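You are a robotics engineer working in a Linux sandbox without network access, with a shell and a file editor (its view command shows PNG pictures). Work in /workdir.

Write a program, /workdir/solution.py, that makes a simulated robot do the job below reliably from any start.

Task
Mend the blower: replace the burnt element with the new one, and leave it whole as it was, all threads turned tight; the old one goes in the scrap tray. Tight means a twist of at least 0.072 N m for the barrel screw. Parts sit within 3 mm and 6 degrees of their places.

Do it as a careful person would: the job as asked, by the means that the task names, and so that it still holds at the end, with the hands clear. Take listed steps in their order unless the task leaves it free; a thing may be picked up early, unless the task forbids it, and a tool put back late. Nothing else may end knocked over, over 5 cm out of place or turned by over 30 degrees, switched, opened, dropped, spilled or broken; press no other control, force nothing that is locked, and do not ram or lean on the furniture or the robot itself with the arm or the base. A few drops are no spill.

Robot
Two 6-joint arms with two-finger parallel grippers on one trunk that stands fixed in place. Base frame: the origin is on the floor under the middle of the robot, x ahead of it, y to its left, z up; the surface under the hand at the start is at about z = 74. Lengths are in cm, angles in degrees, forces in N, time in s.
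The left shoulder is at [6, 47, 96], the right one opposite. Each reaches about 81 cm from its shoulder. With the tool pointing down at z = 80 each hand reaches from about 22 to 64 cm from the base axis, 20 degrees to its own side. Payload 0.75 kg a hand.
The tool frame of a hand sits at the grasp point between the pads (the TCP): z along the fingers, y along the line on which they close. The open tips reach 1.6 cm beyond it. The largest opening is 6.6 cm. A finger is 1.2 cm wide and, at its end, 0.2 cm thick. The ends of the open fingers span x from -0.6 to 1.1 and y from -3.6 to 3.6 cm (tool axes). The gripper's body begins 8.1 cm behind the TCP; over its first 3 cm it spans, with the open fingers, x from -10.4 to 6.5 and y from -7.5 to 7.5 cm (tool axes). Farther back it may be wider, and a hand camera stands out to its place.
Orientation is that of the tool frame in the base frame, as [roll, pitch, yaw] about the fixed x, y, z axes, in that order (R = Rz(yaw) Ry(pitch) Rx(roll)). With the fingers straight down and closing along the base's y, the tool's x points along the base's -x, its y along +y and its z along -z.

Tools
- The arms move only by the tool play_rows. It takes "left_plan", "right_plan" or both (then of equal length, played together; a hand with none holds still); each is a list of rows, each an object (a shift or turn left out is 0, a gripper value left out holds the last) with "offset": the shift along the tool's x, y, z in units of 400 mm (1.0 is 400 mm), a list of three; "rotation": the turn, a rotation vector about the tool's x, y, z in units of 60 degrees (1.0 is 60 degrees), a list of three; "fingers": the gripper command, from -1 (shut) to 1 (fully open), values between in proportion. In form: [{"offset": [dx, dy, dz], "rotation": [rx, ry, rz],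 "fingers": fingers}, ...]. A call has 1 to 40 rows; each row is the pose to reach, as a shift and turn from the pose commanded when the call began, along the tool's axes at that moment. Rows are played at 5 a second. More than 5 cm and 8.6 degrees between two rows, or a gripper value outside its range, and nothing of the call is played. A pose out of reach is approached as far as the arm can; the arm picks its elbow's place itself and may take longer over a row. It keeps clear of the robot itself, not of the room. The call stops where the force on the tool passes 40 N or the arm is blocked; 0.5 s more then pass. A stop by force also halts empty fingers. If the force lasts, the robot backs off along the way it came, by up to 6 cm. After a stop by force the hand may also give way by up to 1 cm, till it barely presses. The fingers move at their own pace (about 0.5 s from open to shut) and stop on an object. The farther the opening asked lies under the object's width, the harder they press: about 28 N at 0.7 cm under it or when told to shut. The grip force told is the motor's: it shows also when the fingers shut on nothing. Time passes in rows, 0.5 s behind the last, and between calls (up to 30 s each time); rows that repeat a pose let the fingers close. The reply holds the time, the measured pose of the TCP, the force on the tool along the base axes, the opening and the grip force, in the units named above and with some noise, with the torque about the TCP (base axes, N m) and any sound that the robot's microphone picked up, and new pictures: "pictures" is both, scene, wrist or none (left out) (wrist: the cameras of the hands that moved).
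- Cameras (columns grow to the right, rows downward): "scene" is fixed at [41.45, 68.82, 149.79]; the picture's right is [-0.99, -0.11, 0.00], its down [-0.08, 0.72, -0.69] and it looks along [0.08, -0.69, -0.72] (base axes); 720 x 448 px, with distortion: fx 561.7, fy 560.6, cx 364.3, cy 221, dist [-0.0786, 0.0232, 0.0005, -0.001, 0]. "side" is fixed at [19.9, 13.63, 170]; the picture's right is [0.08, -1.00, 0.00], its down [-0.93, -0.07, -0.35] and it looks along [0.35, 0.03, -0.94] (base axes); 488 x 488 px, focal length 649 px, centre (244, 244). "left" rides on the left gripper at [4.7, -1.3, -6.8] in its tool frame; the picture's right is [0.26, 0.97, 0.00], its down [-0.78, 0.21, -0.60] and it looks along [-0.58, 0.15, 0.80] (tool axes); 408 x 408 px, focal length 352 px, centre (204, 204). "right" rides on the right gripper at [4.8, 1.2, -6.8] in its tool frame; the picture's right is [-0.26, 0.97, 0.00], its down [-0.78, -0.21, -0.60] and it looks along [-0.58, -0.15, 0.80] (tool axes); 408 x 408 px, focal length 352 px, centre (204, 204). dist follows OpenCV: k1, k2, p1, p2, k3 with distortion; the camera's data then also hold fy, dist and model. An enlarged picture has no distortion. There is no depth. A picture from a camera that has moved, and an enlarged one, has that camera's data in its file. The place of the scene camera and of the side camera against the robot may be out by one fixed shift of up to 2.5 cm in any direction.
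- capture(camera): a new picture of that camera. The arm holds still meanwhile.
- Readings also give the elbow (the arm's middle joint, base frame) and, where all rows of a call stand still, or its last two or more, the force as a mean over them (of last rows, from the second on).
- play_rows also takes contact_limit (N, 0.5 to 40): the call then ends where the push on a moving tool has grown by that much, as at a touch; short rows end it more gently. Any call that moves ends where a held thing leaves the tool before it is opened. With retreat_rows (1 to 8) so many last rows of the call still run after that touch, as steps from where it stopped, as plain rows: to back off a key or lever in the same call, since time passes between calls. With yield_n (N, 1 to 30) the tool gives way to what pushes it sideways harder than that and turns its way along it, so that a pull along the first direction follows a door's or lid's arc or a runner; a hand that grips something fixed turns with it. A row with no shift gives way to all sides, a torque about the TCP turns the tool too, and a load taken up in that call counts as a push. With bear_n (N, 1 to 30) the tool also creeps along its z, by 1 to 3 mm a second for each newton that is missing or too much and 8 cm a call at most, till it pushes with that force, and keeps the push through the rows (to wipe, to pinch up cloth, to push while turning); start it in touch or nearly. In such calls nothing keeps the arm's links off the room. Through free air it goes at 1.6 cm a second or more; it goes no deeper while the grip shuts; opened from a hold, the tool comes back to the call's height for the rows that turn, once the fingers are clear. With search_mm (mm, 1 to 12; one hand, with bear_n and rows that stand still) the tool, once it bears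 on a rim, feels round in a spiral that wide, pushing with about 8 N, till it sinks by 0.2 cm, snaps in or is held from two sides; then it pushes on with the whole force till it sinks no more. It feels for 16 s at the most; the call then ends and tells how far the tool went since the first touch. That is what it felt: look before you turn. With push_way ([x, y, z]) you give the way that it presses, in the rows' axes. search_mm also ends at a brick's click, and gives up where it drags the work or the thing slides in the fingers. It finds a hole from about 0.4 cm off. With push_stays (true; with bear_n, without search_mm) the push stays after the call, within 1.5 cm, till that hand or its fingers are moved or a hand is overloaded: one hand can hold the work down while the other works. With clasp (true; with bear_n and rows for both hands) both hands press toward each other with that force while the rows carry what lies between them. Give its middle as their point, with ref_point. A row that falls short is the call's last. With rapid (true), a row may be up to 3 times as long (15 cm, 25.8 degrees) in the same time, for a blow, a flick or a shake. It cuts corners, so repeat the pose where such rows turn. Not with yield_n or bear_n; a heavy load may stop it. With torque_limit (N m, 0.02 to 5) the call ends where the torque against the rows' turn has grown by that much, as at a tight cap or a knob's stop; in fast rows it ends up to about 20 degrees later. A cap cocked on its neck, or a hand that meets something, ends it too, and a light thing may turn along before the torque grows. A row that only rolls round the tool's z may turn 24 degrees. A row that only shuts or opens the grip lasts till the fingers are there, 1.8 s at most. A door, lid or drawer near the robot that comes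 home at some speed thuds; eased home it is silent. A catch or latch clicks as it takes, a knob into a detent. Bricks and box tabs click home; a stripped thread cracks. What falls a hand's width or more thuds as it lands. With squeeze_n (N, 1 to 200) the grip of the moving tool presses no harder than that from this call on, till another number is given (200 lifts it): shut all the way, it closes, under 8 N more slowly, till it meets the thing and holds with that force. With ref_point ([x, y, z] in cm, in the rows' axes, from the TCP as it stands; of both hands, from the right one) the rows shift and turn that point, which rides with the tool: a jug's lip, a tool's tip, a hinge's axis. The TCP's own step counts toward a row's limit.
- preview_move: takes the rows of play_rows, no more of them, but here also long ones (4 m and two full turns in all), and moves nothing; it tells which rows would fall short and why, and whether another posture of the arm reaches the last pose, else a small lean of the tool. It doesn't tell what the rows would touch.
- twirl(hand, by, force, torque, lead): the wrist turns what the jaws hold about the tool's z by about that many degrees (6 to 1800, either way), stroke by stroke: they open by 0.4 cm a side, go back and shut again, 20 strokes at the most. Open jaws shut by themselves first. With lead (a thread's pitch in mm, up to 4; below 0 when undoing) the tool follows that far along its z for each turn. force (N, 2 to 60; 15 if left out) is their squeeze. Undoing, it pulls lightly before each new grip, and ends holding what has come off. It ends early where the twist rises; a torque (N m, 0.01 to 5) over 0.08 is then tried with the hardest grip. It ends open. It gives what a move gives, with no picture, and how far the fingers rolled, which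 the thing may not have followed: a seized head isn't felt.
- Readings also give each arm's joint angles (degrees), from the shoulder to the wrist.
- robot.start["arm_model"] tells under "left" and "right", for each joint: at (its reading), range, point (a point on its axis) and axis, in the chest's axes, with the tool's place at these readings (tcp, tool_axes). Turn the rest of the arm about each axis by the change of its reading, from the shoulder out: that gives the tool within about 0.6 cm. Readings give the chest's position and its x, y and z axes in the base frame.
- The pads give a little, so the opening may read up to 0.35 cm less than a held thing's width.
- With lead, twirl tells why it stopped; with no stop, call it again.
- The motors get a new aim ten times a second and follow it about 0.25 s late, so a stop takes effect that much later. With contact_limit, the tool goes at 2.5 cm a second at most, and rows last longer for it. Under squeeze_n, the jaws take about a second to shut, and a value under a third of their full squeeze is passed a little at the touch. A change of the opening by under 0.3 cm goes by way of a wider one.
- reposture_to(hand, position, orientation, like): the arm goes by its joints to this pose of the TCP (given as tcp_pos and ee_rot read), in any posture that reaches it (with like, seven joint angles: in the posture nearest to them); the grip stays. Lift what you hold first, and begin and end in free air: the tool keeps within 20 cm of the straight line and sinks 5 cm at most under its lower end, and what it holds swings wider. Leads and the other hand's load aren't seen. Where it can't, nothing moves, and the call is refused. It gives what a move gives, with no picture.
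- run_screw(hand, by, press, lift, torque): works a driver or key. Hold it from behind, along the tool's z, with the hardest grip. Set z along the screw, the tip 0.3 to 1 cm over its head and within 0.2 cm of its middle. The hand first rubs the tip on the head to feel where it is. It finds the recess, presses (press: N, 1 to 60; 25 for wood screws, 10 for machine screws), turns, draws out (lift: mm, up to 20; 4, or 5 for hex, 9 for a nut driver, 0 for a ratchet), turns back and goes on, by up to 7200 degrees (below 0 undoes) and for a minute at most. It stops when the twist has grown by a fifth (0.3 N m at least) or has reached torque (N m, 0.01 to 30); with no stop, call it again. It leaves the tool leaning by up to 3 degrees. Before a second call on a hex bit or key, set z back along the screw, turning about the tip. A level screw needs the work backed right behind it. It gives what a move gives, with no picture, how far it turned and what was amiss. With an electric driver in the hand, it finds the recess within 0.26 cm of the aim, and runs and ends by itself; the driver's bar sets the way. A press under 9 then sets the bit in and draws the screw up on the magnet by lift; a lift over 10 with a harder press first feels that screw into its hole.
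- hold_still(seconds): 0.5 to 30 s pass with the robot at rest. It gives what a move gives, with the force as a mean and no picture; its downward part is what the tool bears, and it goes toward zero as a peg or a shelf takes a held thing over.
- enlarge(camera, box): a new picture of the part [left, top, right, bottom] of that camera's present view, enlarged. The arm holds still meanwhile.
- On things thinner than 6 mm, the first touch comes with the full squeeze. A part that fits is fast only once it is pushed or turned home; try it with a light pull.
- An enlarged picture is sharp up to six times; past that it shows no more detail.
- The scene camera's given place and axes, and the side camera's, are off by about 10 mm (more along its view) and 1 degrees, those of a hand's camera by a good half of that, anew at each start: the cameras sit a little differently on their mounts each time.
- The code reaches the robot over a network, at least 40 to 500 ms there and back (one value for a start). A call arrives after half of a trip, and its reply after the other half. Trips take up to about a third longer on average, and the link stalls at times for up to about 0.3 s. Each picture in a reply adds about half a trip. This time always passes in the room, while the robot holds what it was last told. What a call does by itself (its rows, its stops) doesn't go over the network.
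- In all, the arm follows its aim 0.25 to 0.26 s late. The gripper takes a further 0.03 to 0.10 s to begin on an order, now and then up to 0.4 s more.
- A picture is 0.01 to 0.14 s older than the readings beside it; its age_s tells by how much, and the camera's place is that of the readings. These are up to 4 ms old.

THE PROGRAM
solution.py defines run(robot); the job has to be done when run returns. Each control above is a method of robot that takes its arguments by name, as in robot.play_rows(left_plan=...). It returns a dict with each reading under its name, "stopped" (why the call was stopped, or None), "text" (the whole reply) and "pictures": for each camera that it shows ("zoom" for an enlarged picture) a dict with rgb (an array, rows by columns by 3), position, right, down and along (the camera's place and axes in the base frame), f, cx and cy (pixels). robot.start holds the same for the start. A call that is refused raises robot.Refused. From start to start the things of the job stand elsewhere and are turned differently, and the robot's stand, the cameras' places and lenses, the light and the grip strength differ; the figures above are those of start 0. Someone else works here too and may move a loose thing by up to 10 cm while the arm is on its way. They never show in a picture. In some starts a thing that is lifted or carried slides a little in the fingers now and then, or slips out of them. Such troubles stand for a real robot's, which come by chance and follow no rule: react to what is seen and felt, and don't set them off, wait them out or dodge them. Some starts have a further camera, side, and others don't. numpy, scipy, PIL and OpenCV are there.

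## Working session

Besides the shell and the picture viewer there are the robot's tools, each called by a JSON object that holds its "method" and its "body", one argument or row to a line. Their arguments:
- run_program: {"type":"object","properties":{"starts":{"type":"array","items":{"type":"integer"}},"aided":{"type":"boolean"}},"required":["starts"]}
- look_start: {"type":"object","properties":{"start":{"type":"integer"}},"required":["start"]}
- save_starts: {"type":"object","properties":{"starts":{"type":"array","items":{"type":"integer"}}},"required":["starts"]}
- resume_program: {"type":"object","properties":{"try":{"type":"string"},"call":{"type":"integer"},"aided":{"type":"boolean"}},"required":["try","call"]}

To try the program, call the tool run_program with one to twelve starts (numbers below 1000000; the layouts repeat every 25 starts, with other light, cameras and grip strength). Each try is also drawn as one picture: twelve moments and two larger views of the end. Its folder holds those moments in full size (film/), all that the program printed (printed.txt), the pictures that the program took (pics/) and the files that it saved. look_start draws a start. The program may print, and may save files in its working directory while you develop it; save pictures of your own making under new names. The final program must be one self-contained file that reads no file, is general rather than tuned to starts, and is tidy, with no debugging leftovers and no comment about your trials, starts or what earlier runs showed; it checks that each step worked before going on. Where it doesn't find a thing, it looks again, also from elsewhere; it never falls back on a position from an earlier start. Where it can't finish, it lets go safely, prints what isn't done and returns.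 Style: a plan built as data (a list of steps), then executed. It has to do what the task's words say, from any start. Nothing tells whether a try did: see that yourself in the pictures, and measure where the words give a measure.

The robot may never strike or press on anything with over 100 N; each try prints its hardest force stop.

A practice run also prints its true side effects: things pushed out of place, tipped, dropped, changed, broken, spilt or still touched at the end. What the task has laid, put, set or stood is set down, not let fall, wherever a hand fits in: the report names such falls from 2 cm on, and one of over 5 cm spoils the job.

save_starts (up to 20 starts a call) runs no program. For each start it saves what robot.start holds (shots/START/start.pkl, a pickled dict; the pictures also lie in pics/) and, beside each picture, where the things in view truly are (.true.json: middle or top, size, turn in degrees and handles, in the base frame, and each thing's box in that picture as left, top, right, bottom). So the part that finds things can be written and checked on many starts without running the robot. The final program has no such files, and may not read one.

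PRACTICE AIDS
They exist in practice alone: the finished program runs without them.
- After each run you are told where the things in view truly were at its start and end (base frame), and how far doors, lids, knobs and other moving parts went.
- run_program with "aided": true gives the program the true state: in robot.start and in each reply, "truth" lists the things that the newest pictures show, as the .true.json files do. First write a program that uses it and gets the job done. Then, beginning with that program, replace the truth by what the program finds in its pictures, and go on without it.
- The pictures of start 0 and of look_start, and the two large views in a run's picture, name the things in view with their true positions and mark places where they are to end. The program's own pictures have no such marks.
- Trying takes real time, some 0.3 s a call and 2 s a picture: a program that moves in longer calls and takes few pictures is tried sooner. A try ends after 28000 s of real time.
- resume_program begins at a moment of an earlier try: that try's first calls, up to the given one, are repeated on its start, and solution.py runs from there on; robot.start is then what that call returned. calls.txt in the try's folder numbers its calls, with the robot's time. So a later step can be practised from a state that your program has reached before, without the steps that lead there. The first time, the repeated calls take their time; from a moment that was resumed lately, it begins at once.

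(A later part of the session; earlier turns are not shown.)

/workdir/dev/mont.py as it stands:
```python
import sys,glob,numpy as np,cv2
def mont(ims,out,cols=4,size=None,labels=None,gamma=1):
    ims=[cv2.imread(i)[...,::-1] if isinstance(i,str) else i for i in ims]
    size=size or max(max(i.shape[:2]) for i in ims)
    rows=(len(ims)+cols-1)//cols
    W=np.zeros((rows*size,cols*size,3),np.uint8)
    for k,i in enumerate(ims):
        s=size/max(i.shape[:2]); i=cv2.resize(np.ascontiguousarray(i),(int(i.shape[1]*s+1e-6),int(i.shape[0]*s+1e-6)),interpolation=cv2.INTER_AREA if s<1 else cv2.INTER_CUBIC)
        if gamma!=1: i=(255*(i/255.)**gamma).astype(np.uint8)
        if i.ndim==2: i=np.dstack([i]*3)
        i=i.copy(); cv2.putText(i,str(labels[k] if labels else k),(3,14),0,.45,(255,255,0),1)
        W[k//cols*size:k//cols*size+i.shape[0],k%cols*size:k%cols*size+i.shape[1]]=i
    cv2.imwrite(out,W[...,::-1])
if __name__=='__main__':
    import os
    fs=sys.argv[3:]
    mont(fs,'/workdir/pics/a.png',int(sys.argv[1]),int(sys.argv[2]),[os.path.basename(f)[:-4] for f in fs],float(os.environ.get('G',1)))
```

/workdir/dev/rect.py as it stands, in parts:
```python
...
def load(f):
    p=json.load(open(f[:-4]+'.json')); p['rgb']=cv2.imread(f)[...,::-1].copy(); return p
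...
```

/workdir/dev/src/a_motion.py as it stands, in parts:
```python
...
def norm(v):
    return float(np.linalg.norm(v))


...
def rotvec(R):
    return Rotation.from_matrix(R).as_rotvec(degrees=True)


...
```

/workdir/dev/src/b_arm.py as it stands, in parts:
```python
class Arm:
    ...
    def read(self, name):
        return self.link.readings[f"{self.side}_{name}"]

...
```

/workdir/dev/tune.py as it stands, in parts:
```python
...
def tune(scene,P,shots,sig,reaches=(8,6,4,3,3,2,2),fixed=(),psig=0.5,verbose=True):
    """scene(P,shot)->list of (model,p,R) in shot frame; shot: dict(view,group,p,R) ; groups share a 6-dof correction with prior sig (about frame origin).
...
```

View /workdir/pics/a.png

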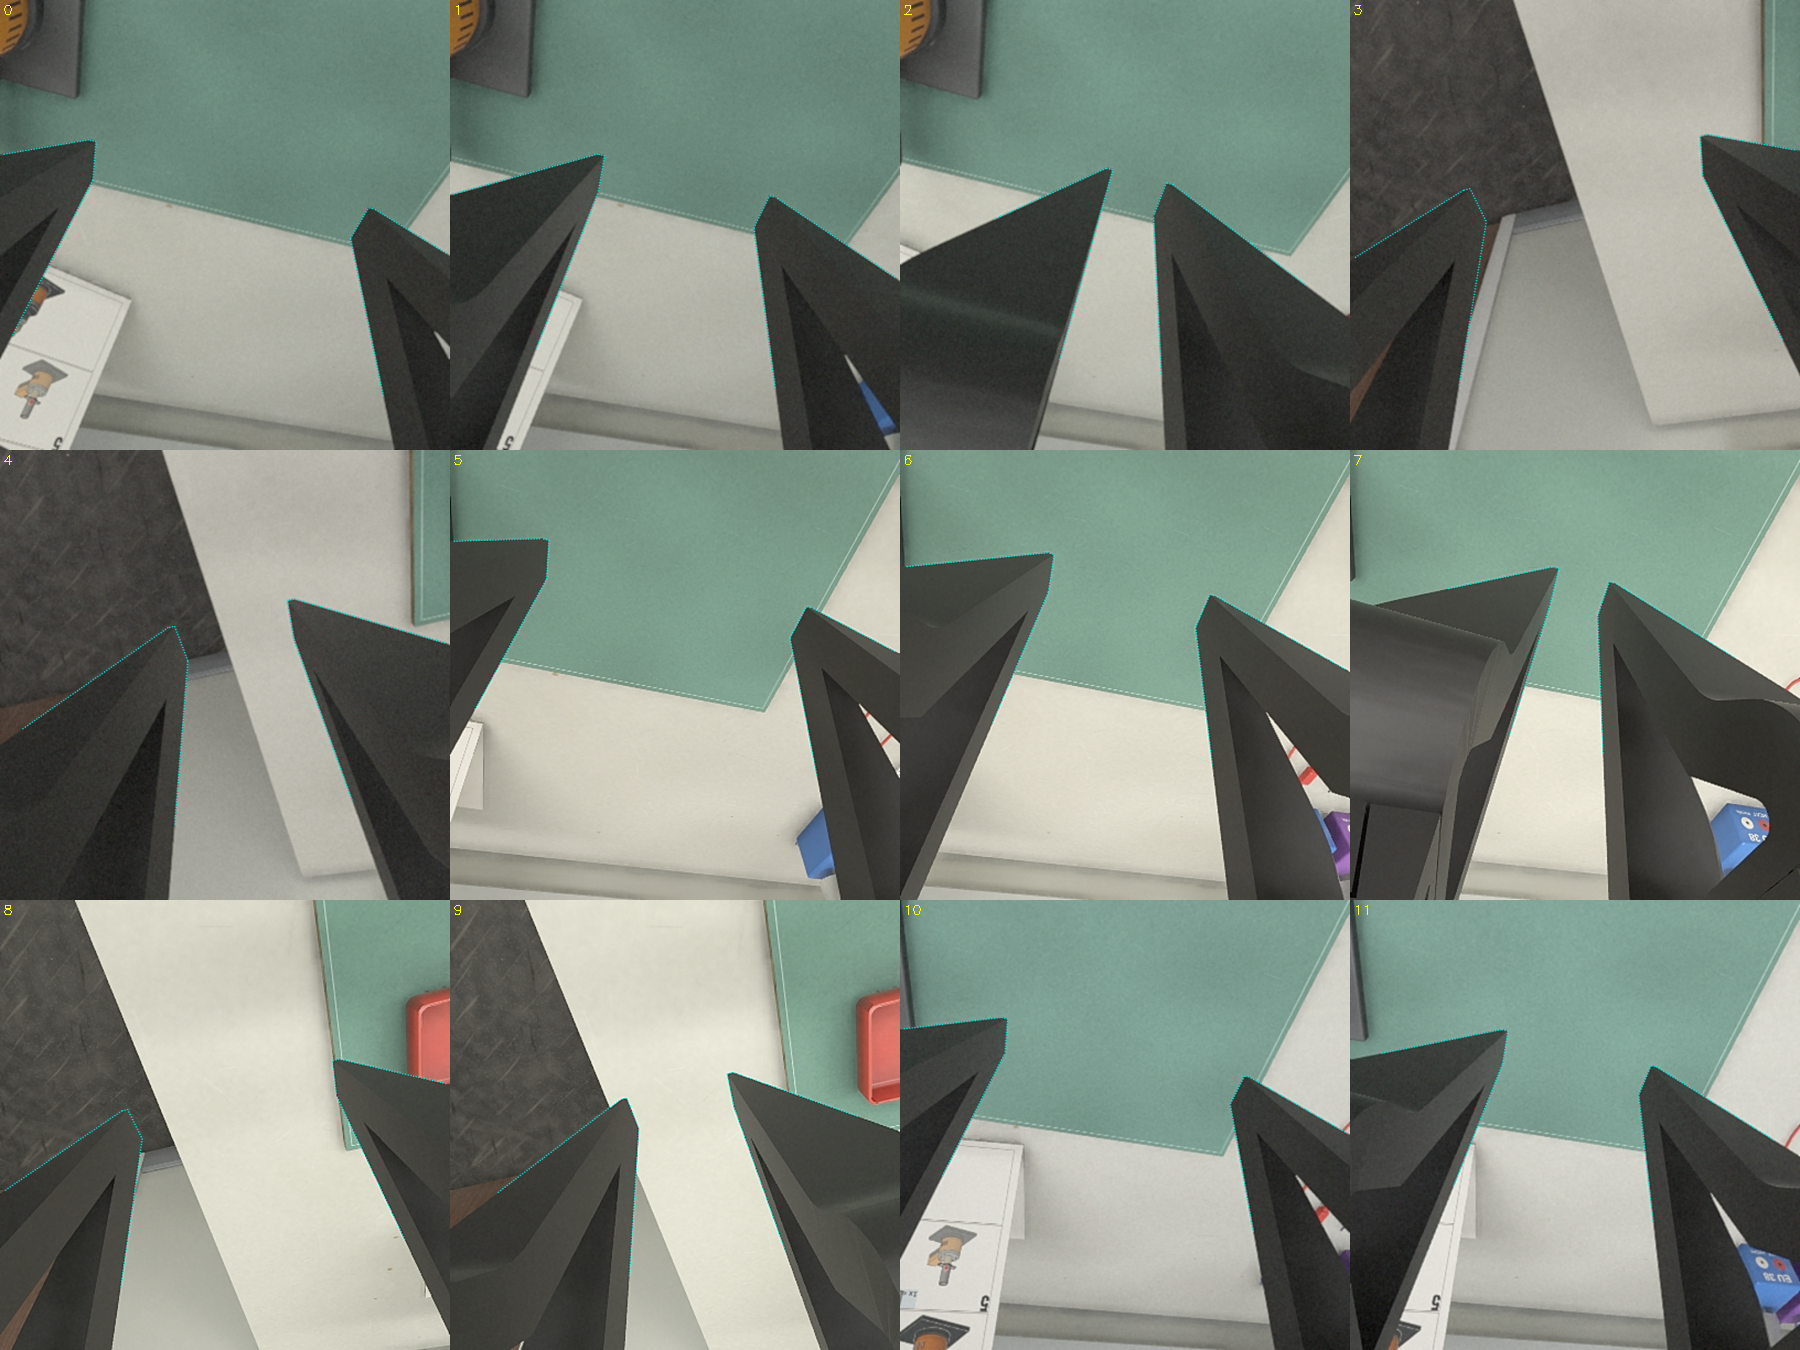

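```bash
cd /workdir; cat > dev/t2.py <<'EOF'
exec(open('/workdir/dev/tune.py').read())
P,S=pickle.load(open('dev/fing.pkl','rb'))
D={g:np.r_[-R.T@p+R0.T@p0,rotvec(R.T@R0)] for g,p,R,p0,R0 in S}
for side in('left','right'):
    A=np.array([d for g,d in D.items() if g[1]==side]);print(A);print(side,np.median(A,0),A.std(0), np.linalg.norm(A[:,:3],axis=1),np.linalg.norm(A[:,3:],axis=1))
EOF
python3 dev/t2.py
```

```text
[[ 0.13 -0.27  0.27  0.27  0.36 -0.51]
 [-0.32  0.11 -0.84  0.06 -0.97 -0.13]
 [ 0.45 -0.05 -1.41  0.25 -0.24  0.34]
 [ 0.14 -0.07  0.32 -0.1   0.5  -0.13]
 [-0.15  0.32 -0.29 -0.12 -0.02  0.03]
 [ 0.31 -0.31 -0.32 -0.52 -0.21  0.61]
 [-0.59 -0.16  0.91 -1.    0.29 -0.65]
 [-0.46  0.23  0.59  0.12  0.42 -0.12]
 [ 0.62 -0.36 -1.13  0.38  0.25 -0.31]
 [-0.51 -0.32  0.64  0.2  -0.21  0.49]
 [ 0.6  -0.17 -0.07  0.08  0.36 -0.06]
 [-0.29 -0.1   0.03  0.26  0.52  0.25]]
left [-0.01 -0.13 -0.02  0.1   0.27 -0.09] [0.42 0.21 0.69 0.38 0.42 0.37] [0.4  0.9  1.48 0.36 0.46 0.54 1.09 0.78 1.34 0.88 0.62 0.3 ] [0.69 0.98 0.49 0.53 0.13 0.83 1.23 0.46 0.55 0.57 0.37 0.64]
[[-0.12 -0.24  0.59  0.4   0.1  -0.5 ]
 [ 0.6  -0.1  -0.13 -0.45  1.43  0.41]
 [ 0.02  0.46  0.32  0.32 -0.5   0.33]
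 [ 0.21  0.64 -0.86  0.96  0.3   2.4 ]
 [-0.34  0.08  0.23 -0.15 -0.22  0.19]
 [ 0.06  0.64 -0.65 -0.55  0.13 -0.11]
 [-0.57  0.38 -0.73  1.54  1.3   1.38]
 [ 0.37  0.59 -0.54 -0.35 -0.11 -0.33]
 [-0.42 -0.01 -0.17  0.26 -0.16  0.07]
 [ 0.48  0.2  -1.05  0.16  0.47  0.36]
 [ 0.11  0.18  0.24 -0.09 -0.02 -0.3 ]
 [-0.33 -0.    0.49  0.12 -0.37  0.04]]
right [ 0.04  0.19 -0.15  0.14  0.04  0.13] [0.36 0.29 0.54 0.57 0.58 0.78] [0.65 0.62 0.56 1.09 0.42 0.92 1.   0.89 0.45 1.17 0.32 0.59] [0.64 1.56 0.68 2.61 0.33 0.57 2.44 0.49 0.31 0.61 0.32 0.39]
```

```bash
cd /workdir; python3 -c "
import pickle,sys,numpy as np,cv2
sys.path.insert(0,'dev')
from mont import mont
v=pickle.load(open('runs/006_start0/views.pkl','rb'))
ims=[v[k][1]['rgb'][y:y+270,x:x+270] for k,x,y in ((18,60,0),(44,20,30),(26,40,0),(2,100,0))]
mont(ims,'pics/a.png',2,800,gamma=.6)
"; G=0.7 python3 dev/mont.py 4 450 runs/008_start0/pics/{019_zoom,024_left,025_left,026_left,031_left,034_left,037_left,040_left,045_left,046_left,047_left,048_left}.png; cp pics/a.png pics/b.png;  python3 -c "
import pickle,sys,numpy as np,cv2
sys.path.insert(0,'dev')
from mont import mont
v=pickle.load(open('runs/006_start0/views.pkl','rb'))
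ims=[v[k][1]['rgb'][y:y+270,x:x+270] for k,x,y in ((18,60,0),(44,20,30),(26,40,0),(2,100,0))]
mont(ims,'pics/a.png',2,700,gamma=.6)
"
```

```text
(no output)
```

View /workdir/pics/a.png

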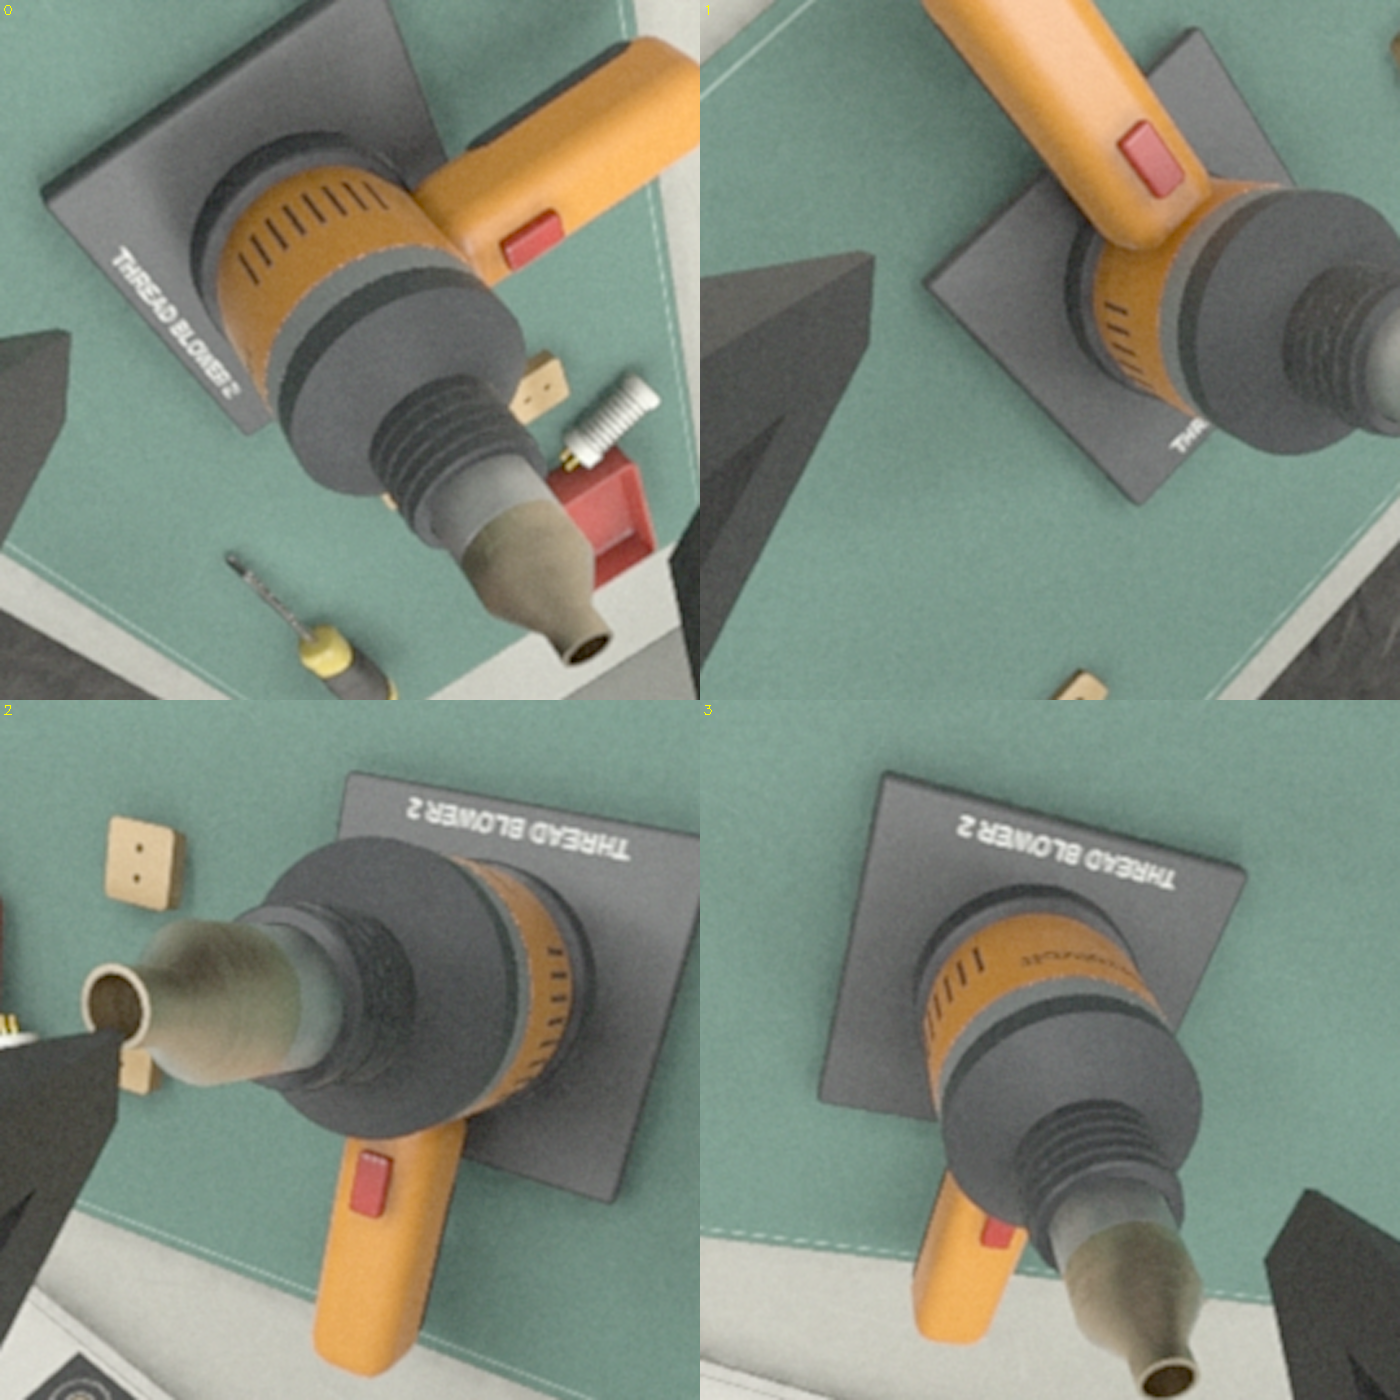

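View /workdir/pics/b.png

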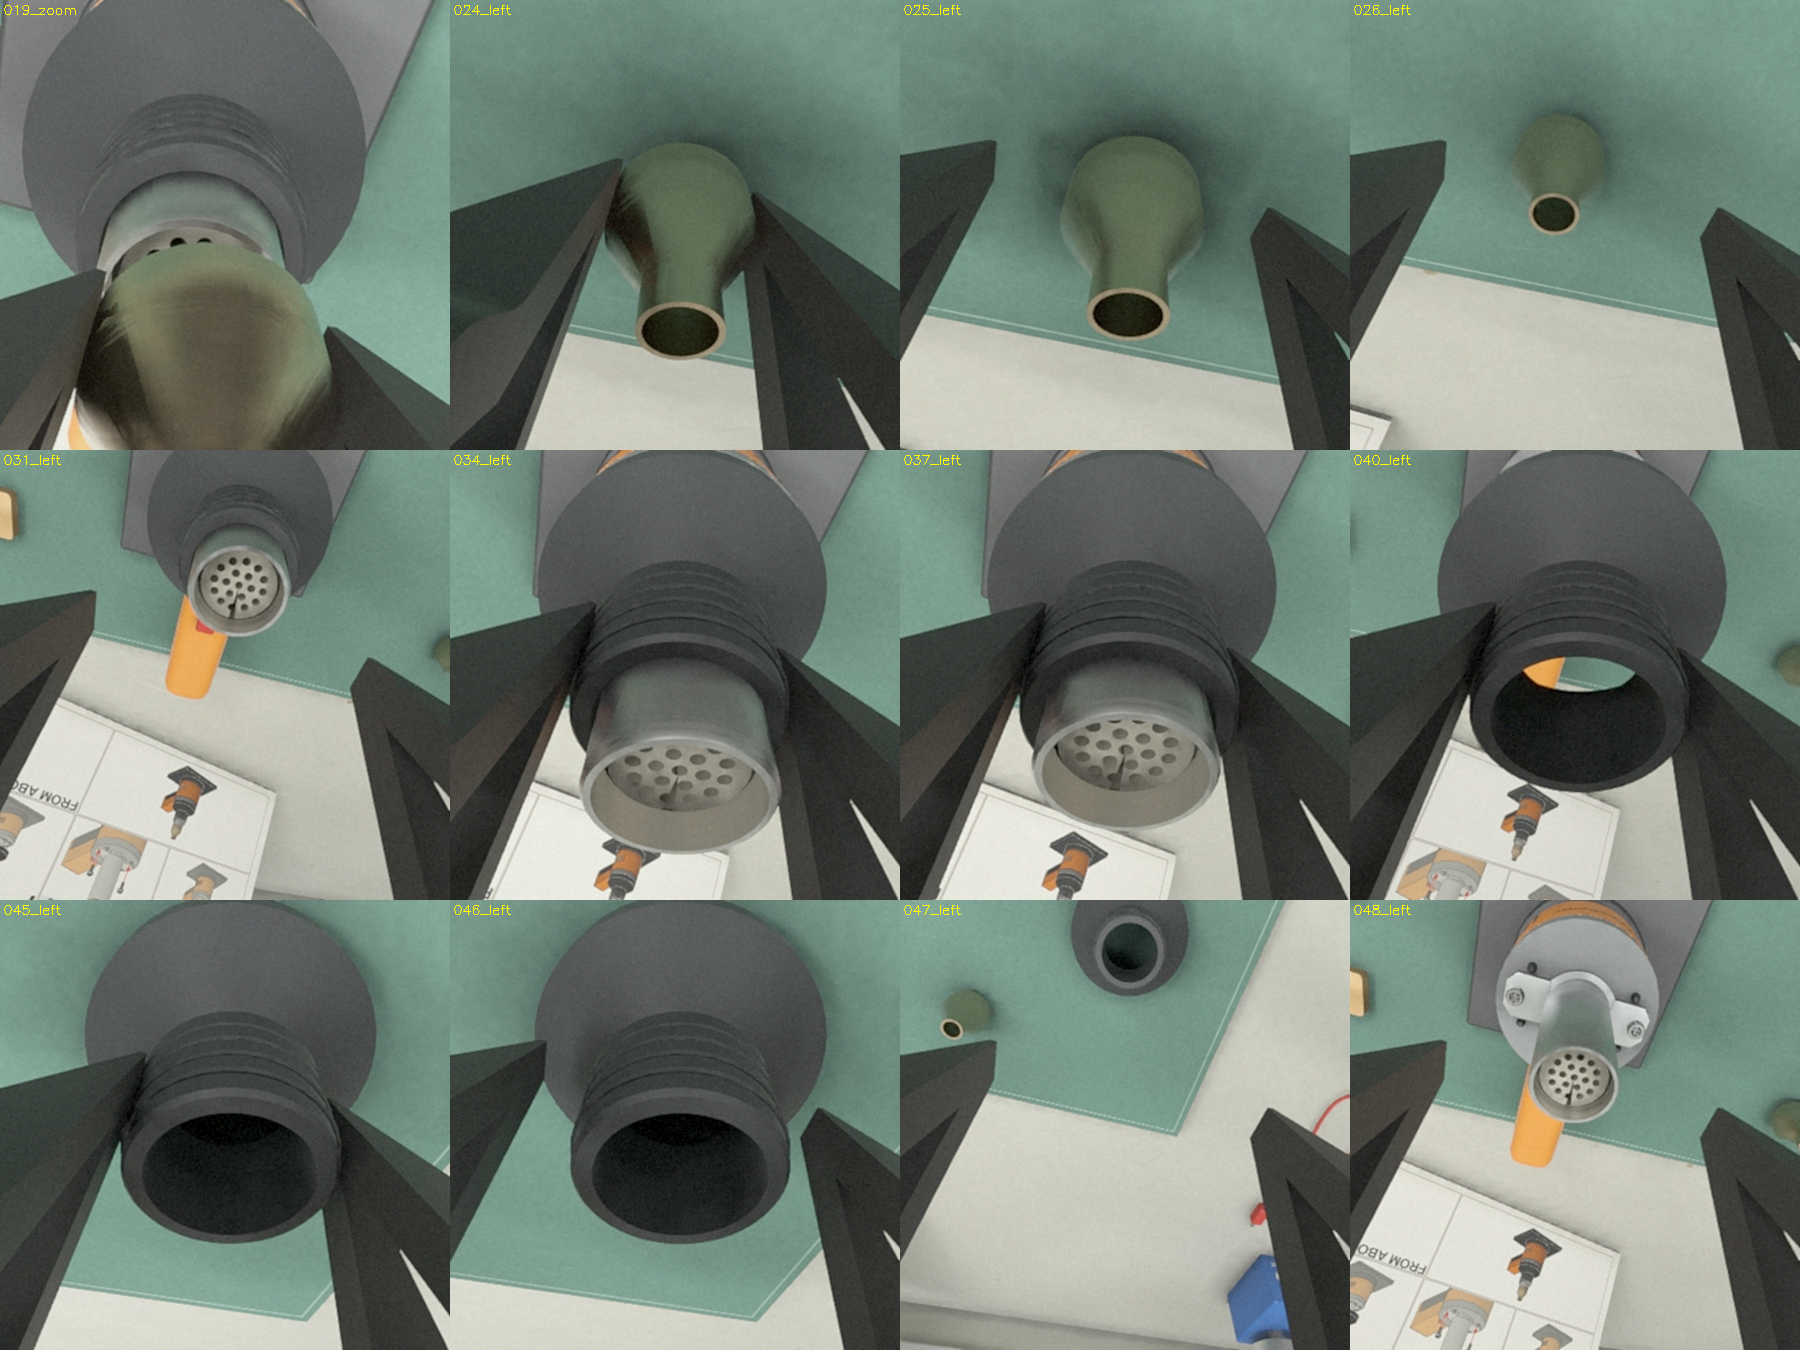

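```bash
cd /workdir; G=0.8 python3 dev/mont.py 4 450 runs/045_start0/pics/{434_left,440_left,444_left,447_left,452_zoom}.png runs/046_start0/pics/{453_zoom,460_left,465_left,468_left,471_zoom,476_left,479_left,483_zoom}.png runs/047_start0/pics/{490_left,500_left,514_zoom}.png; cp pics/a.png pics/b.png; ls runs/01[5-7]_start0/pics runs/03[5-6]_start0/pics | grep -v json | tr '\n' ' '
```

```text
runs/015_start0/pics: 053_left.png 053_scene.png 057_right.png 063_right.png 066_right.png 076_right.png 076_scene.png 084_left.png 084_scene.png  runs/016_start0/pics: 085_left.png 085_scene.png 090_left.png 091_left.png 091_scene.png 092_left.png 092_scene.png 093_right.png 093_scene.png 094_right.png 094_scene.png 095_left.png 104_left.png 104_scene.png 110_left.png 110_scene.png 111_zoom.png  runs/017_start0/pics: 116_zoom.png 130_right.png 137_right.png 142_right.png 149_right.png  runs/035_start0/pics: 050_left.png 050_scene.png 056_right.png 062_right.png 062_scene.png 069_left.png 069_scene.png 070_left.png 070_scene.png  runs/036_start0/pics: 072_left.png 072_scene.png 073_left.png 073_scene.png 074_right.png 074_scene.png 076_right.png 085_left.png 085_scene.png 086_zoom.png 089_left.png 090_zoom.png 094_left.png 095_zoom.png 098_left.png 100_zoom.png 
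```

View /workdir/pics/b.png

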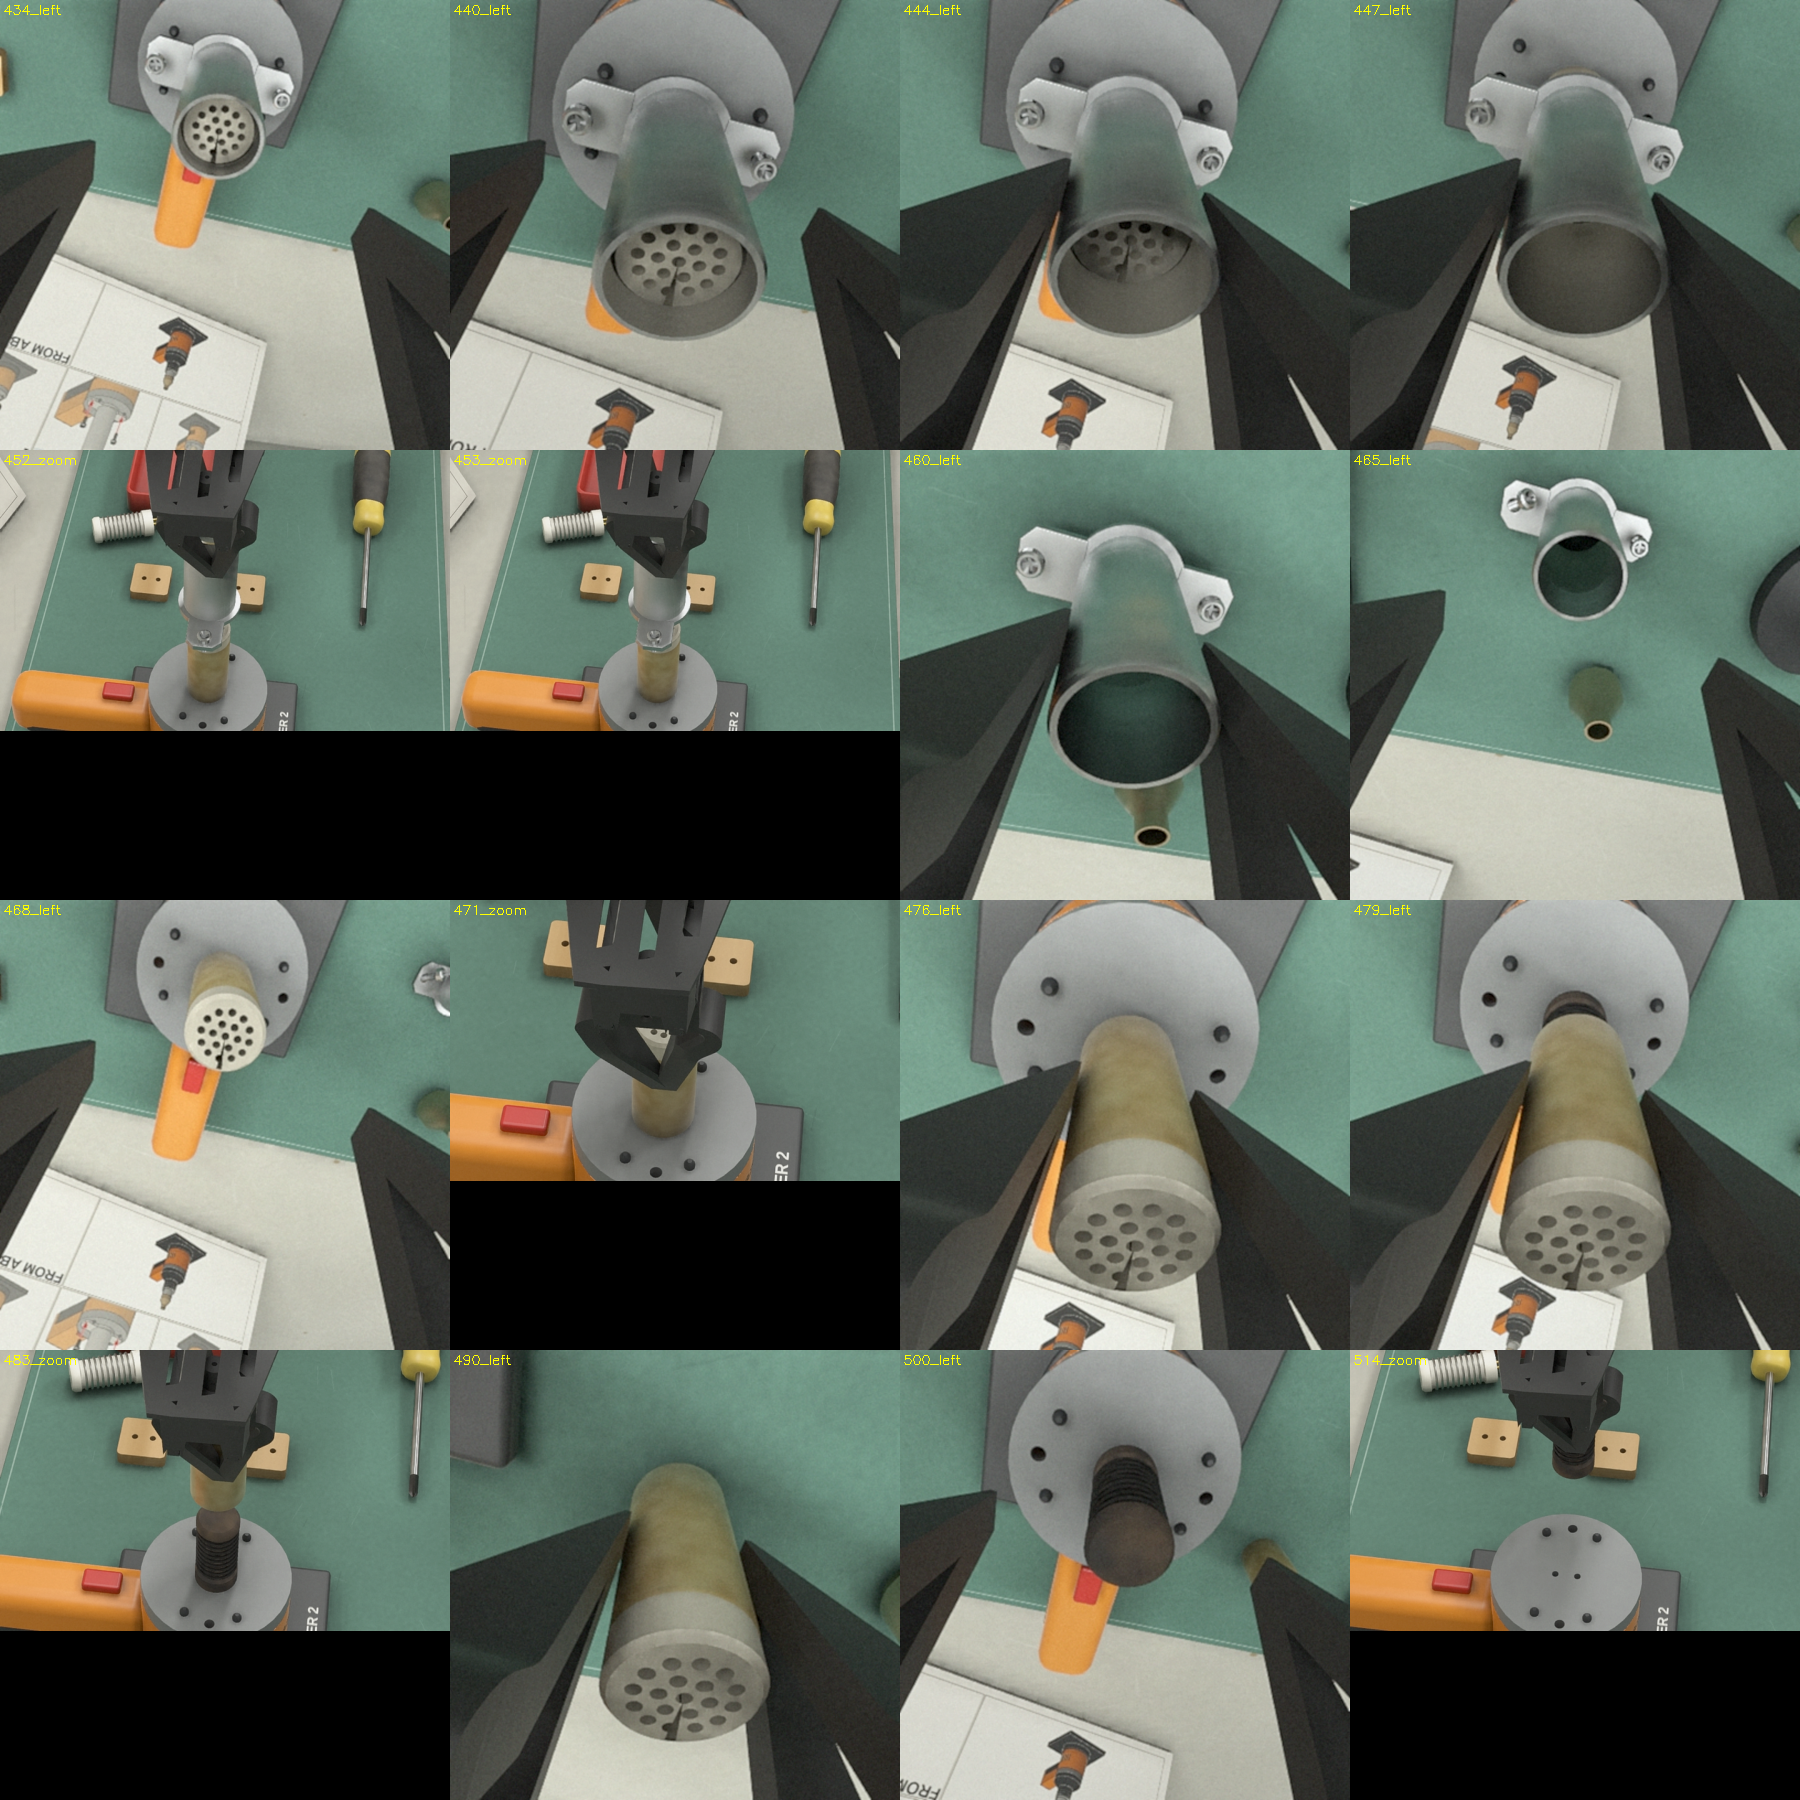

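```bash
cd /workdir; G=0.8 python3 dev/mont.py 4 450 runs/015_start0/pics/{057_right,063_right,066_right}.png runs/035_start0/pics/{056_right,062_right,069_left,070_left}.png runs/036_start0/pics/{073_left,074_right,076_right,085_left,086_zoom,089_left,090_zoom}.png runs/017_start0/pics/{130_right,142_right}.png
```

```text
(no output)
```

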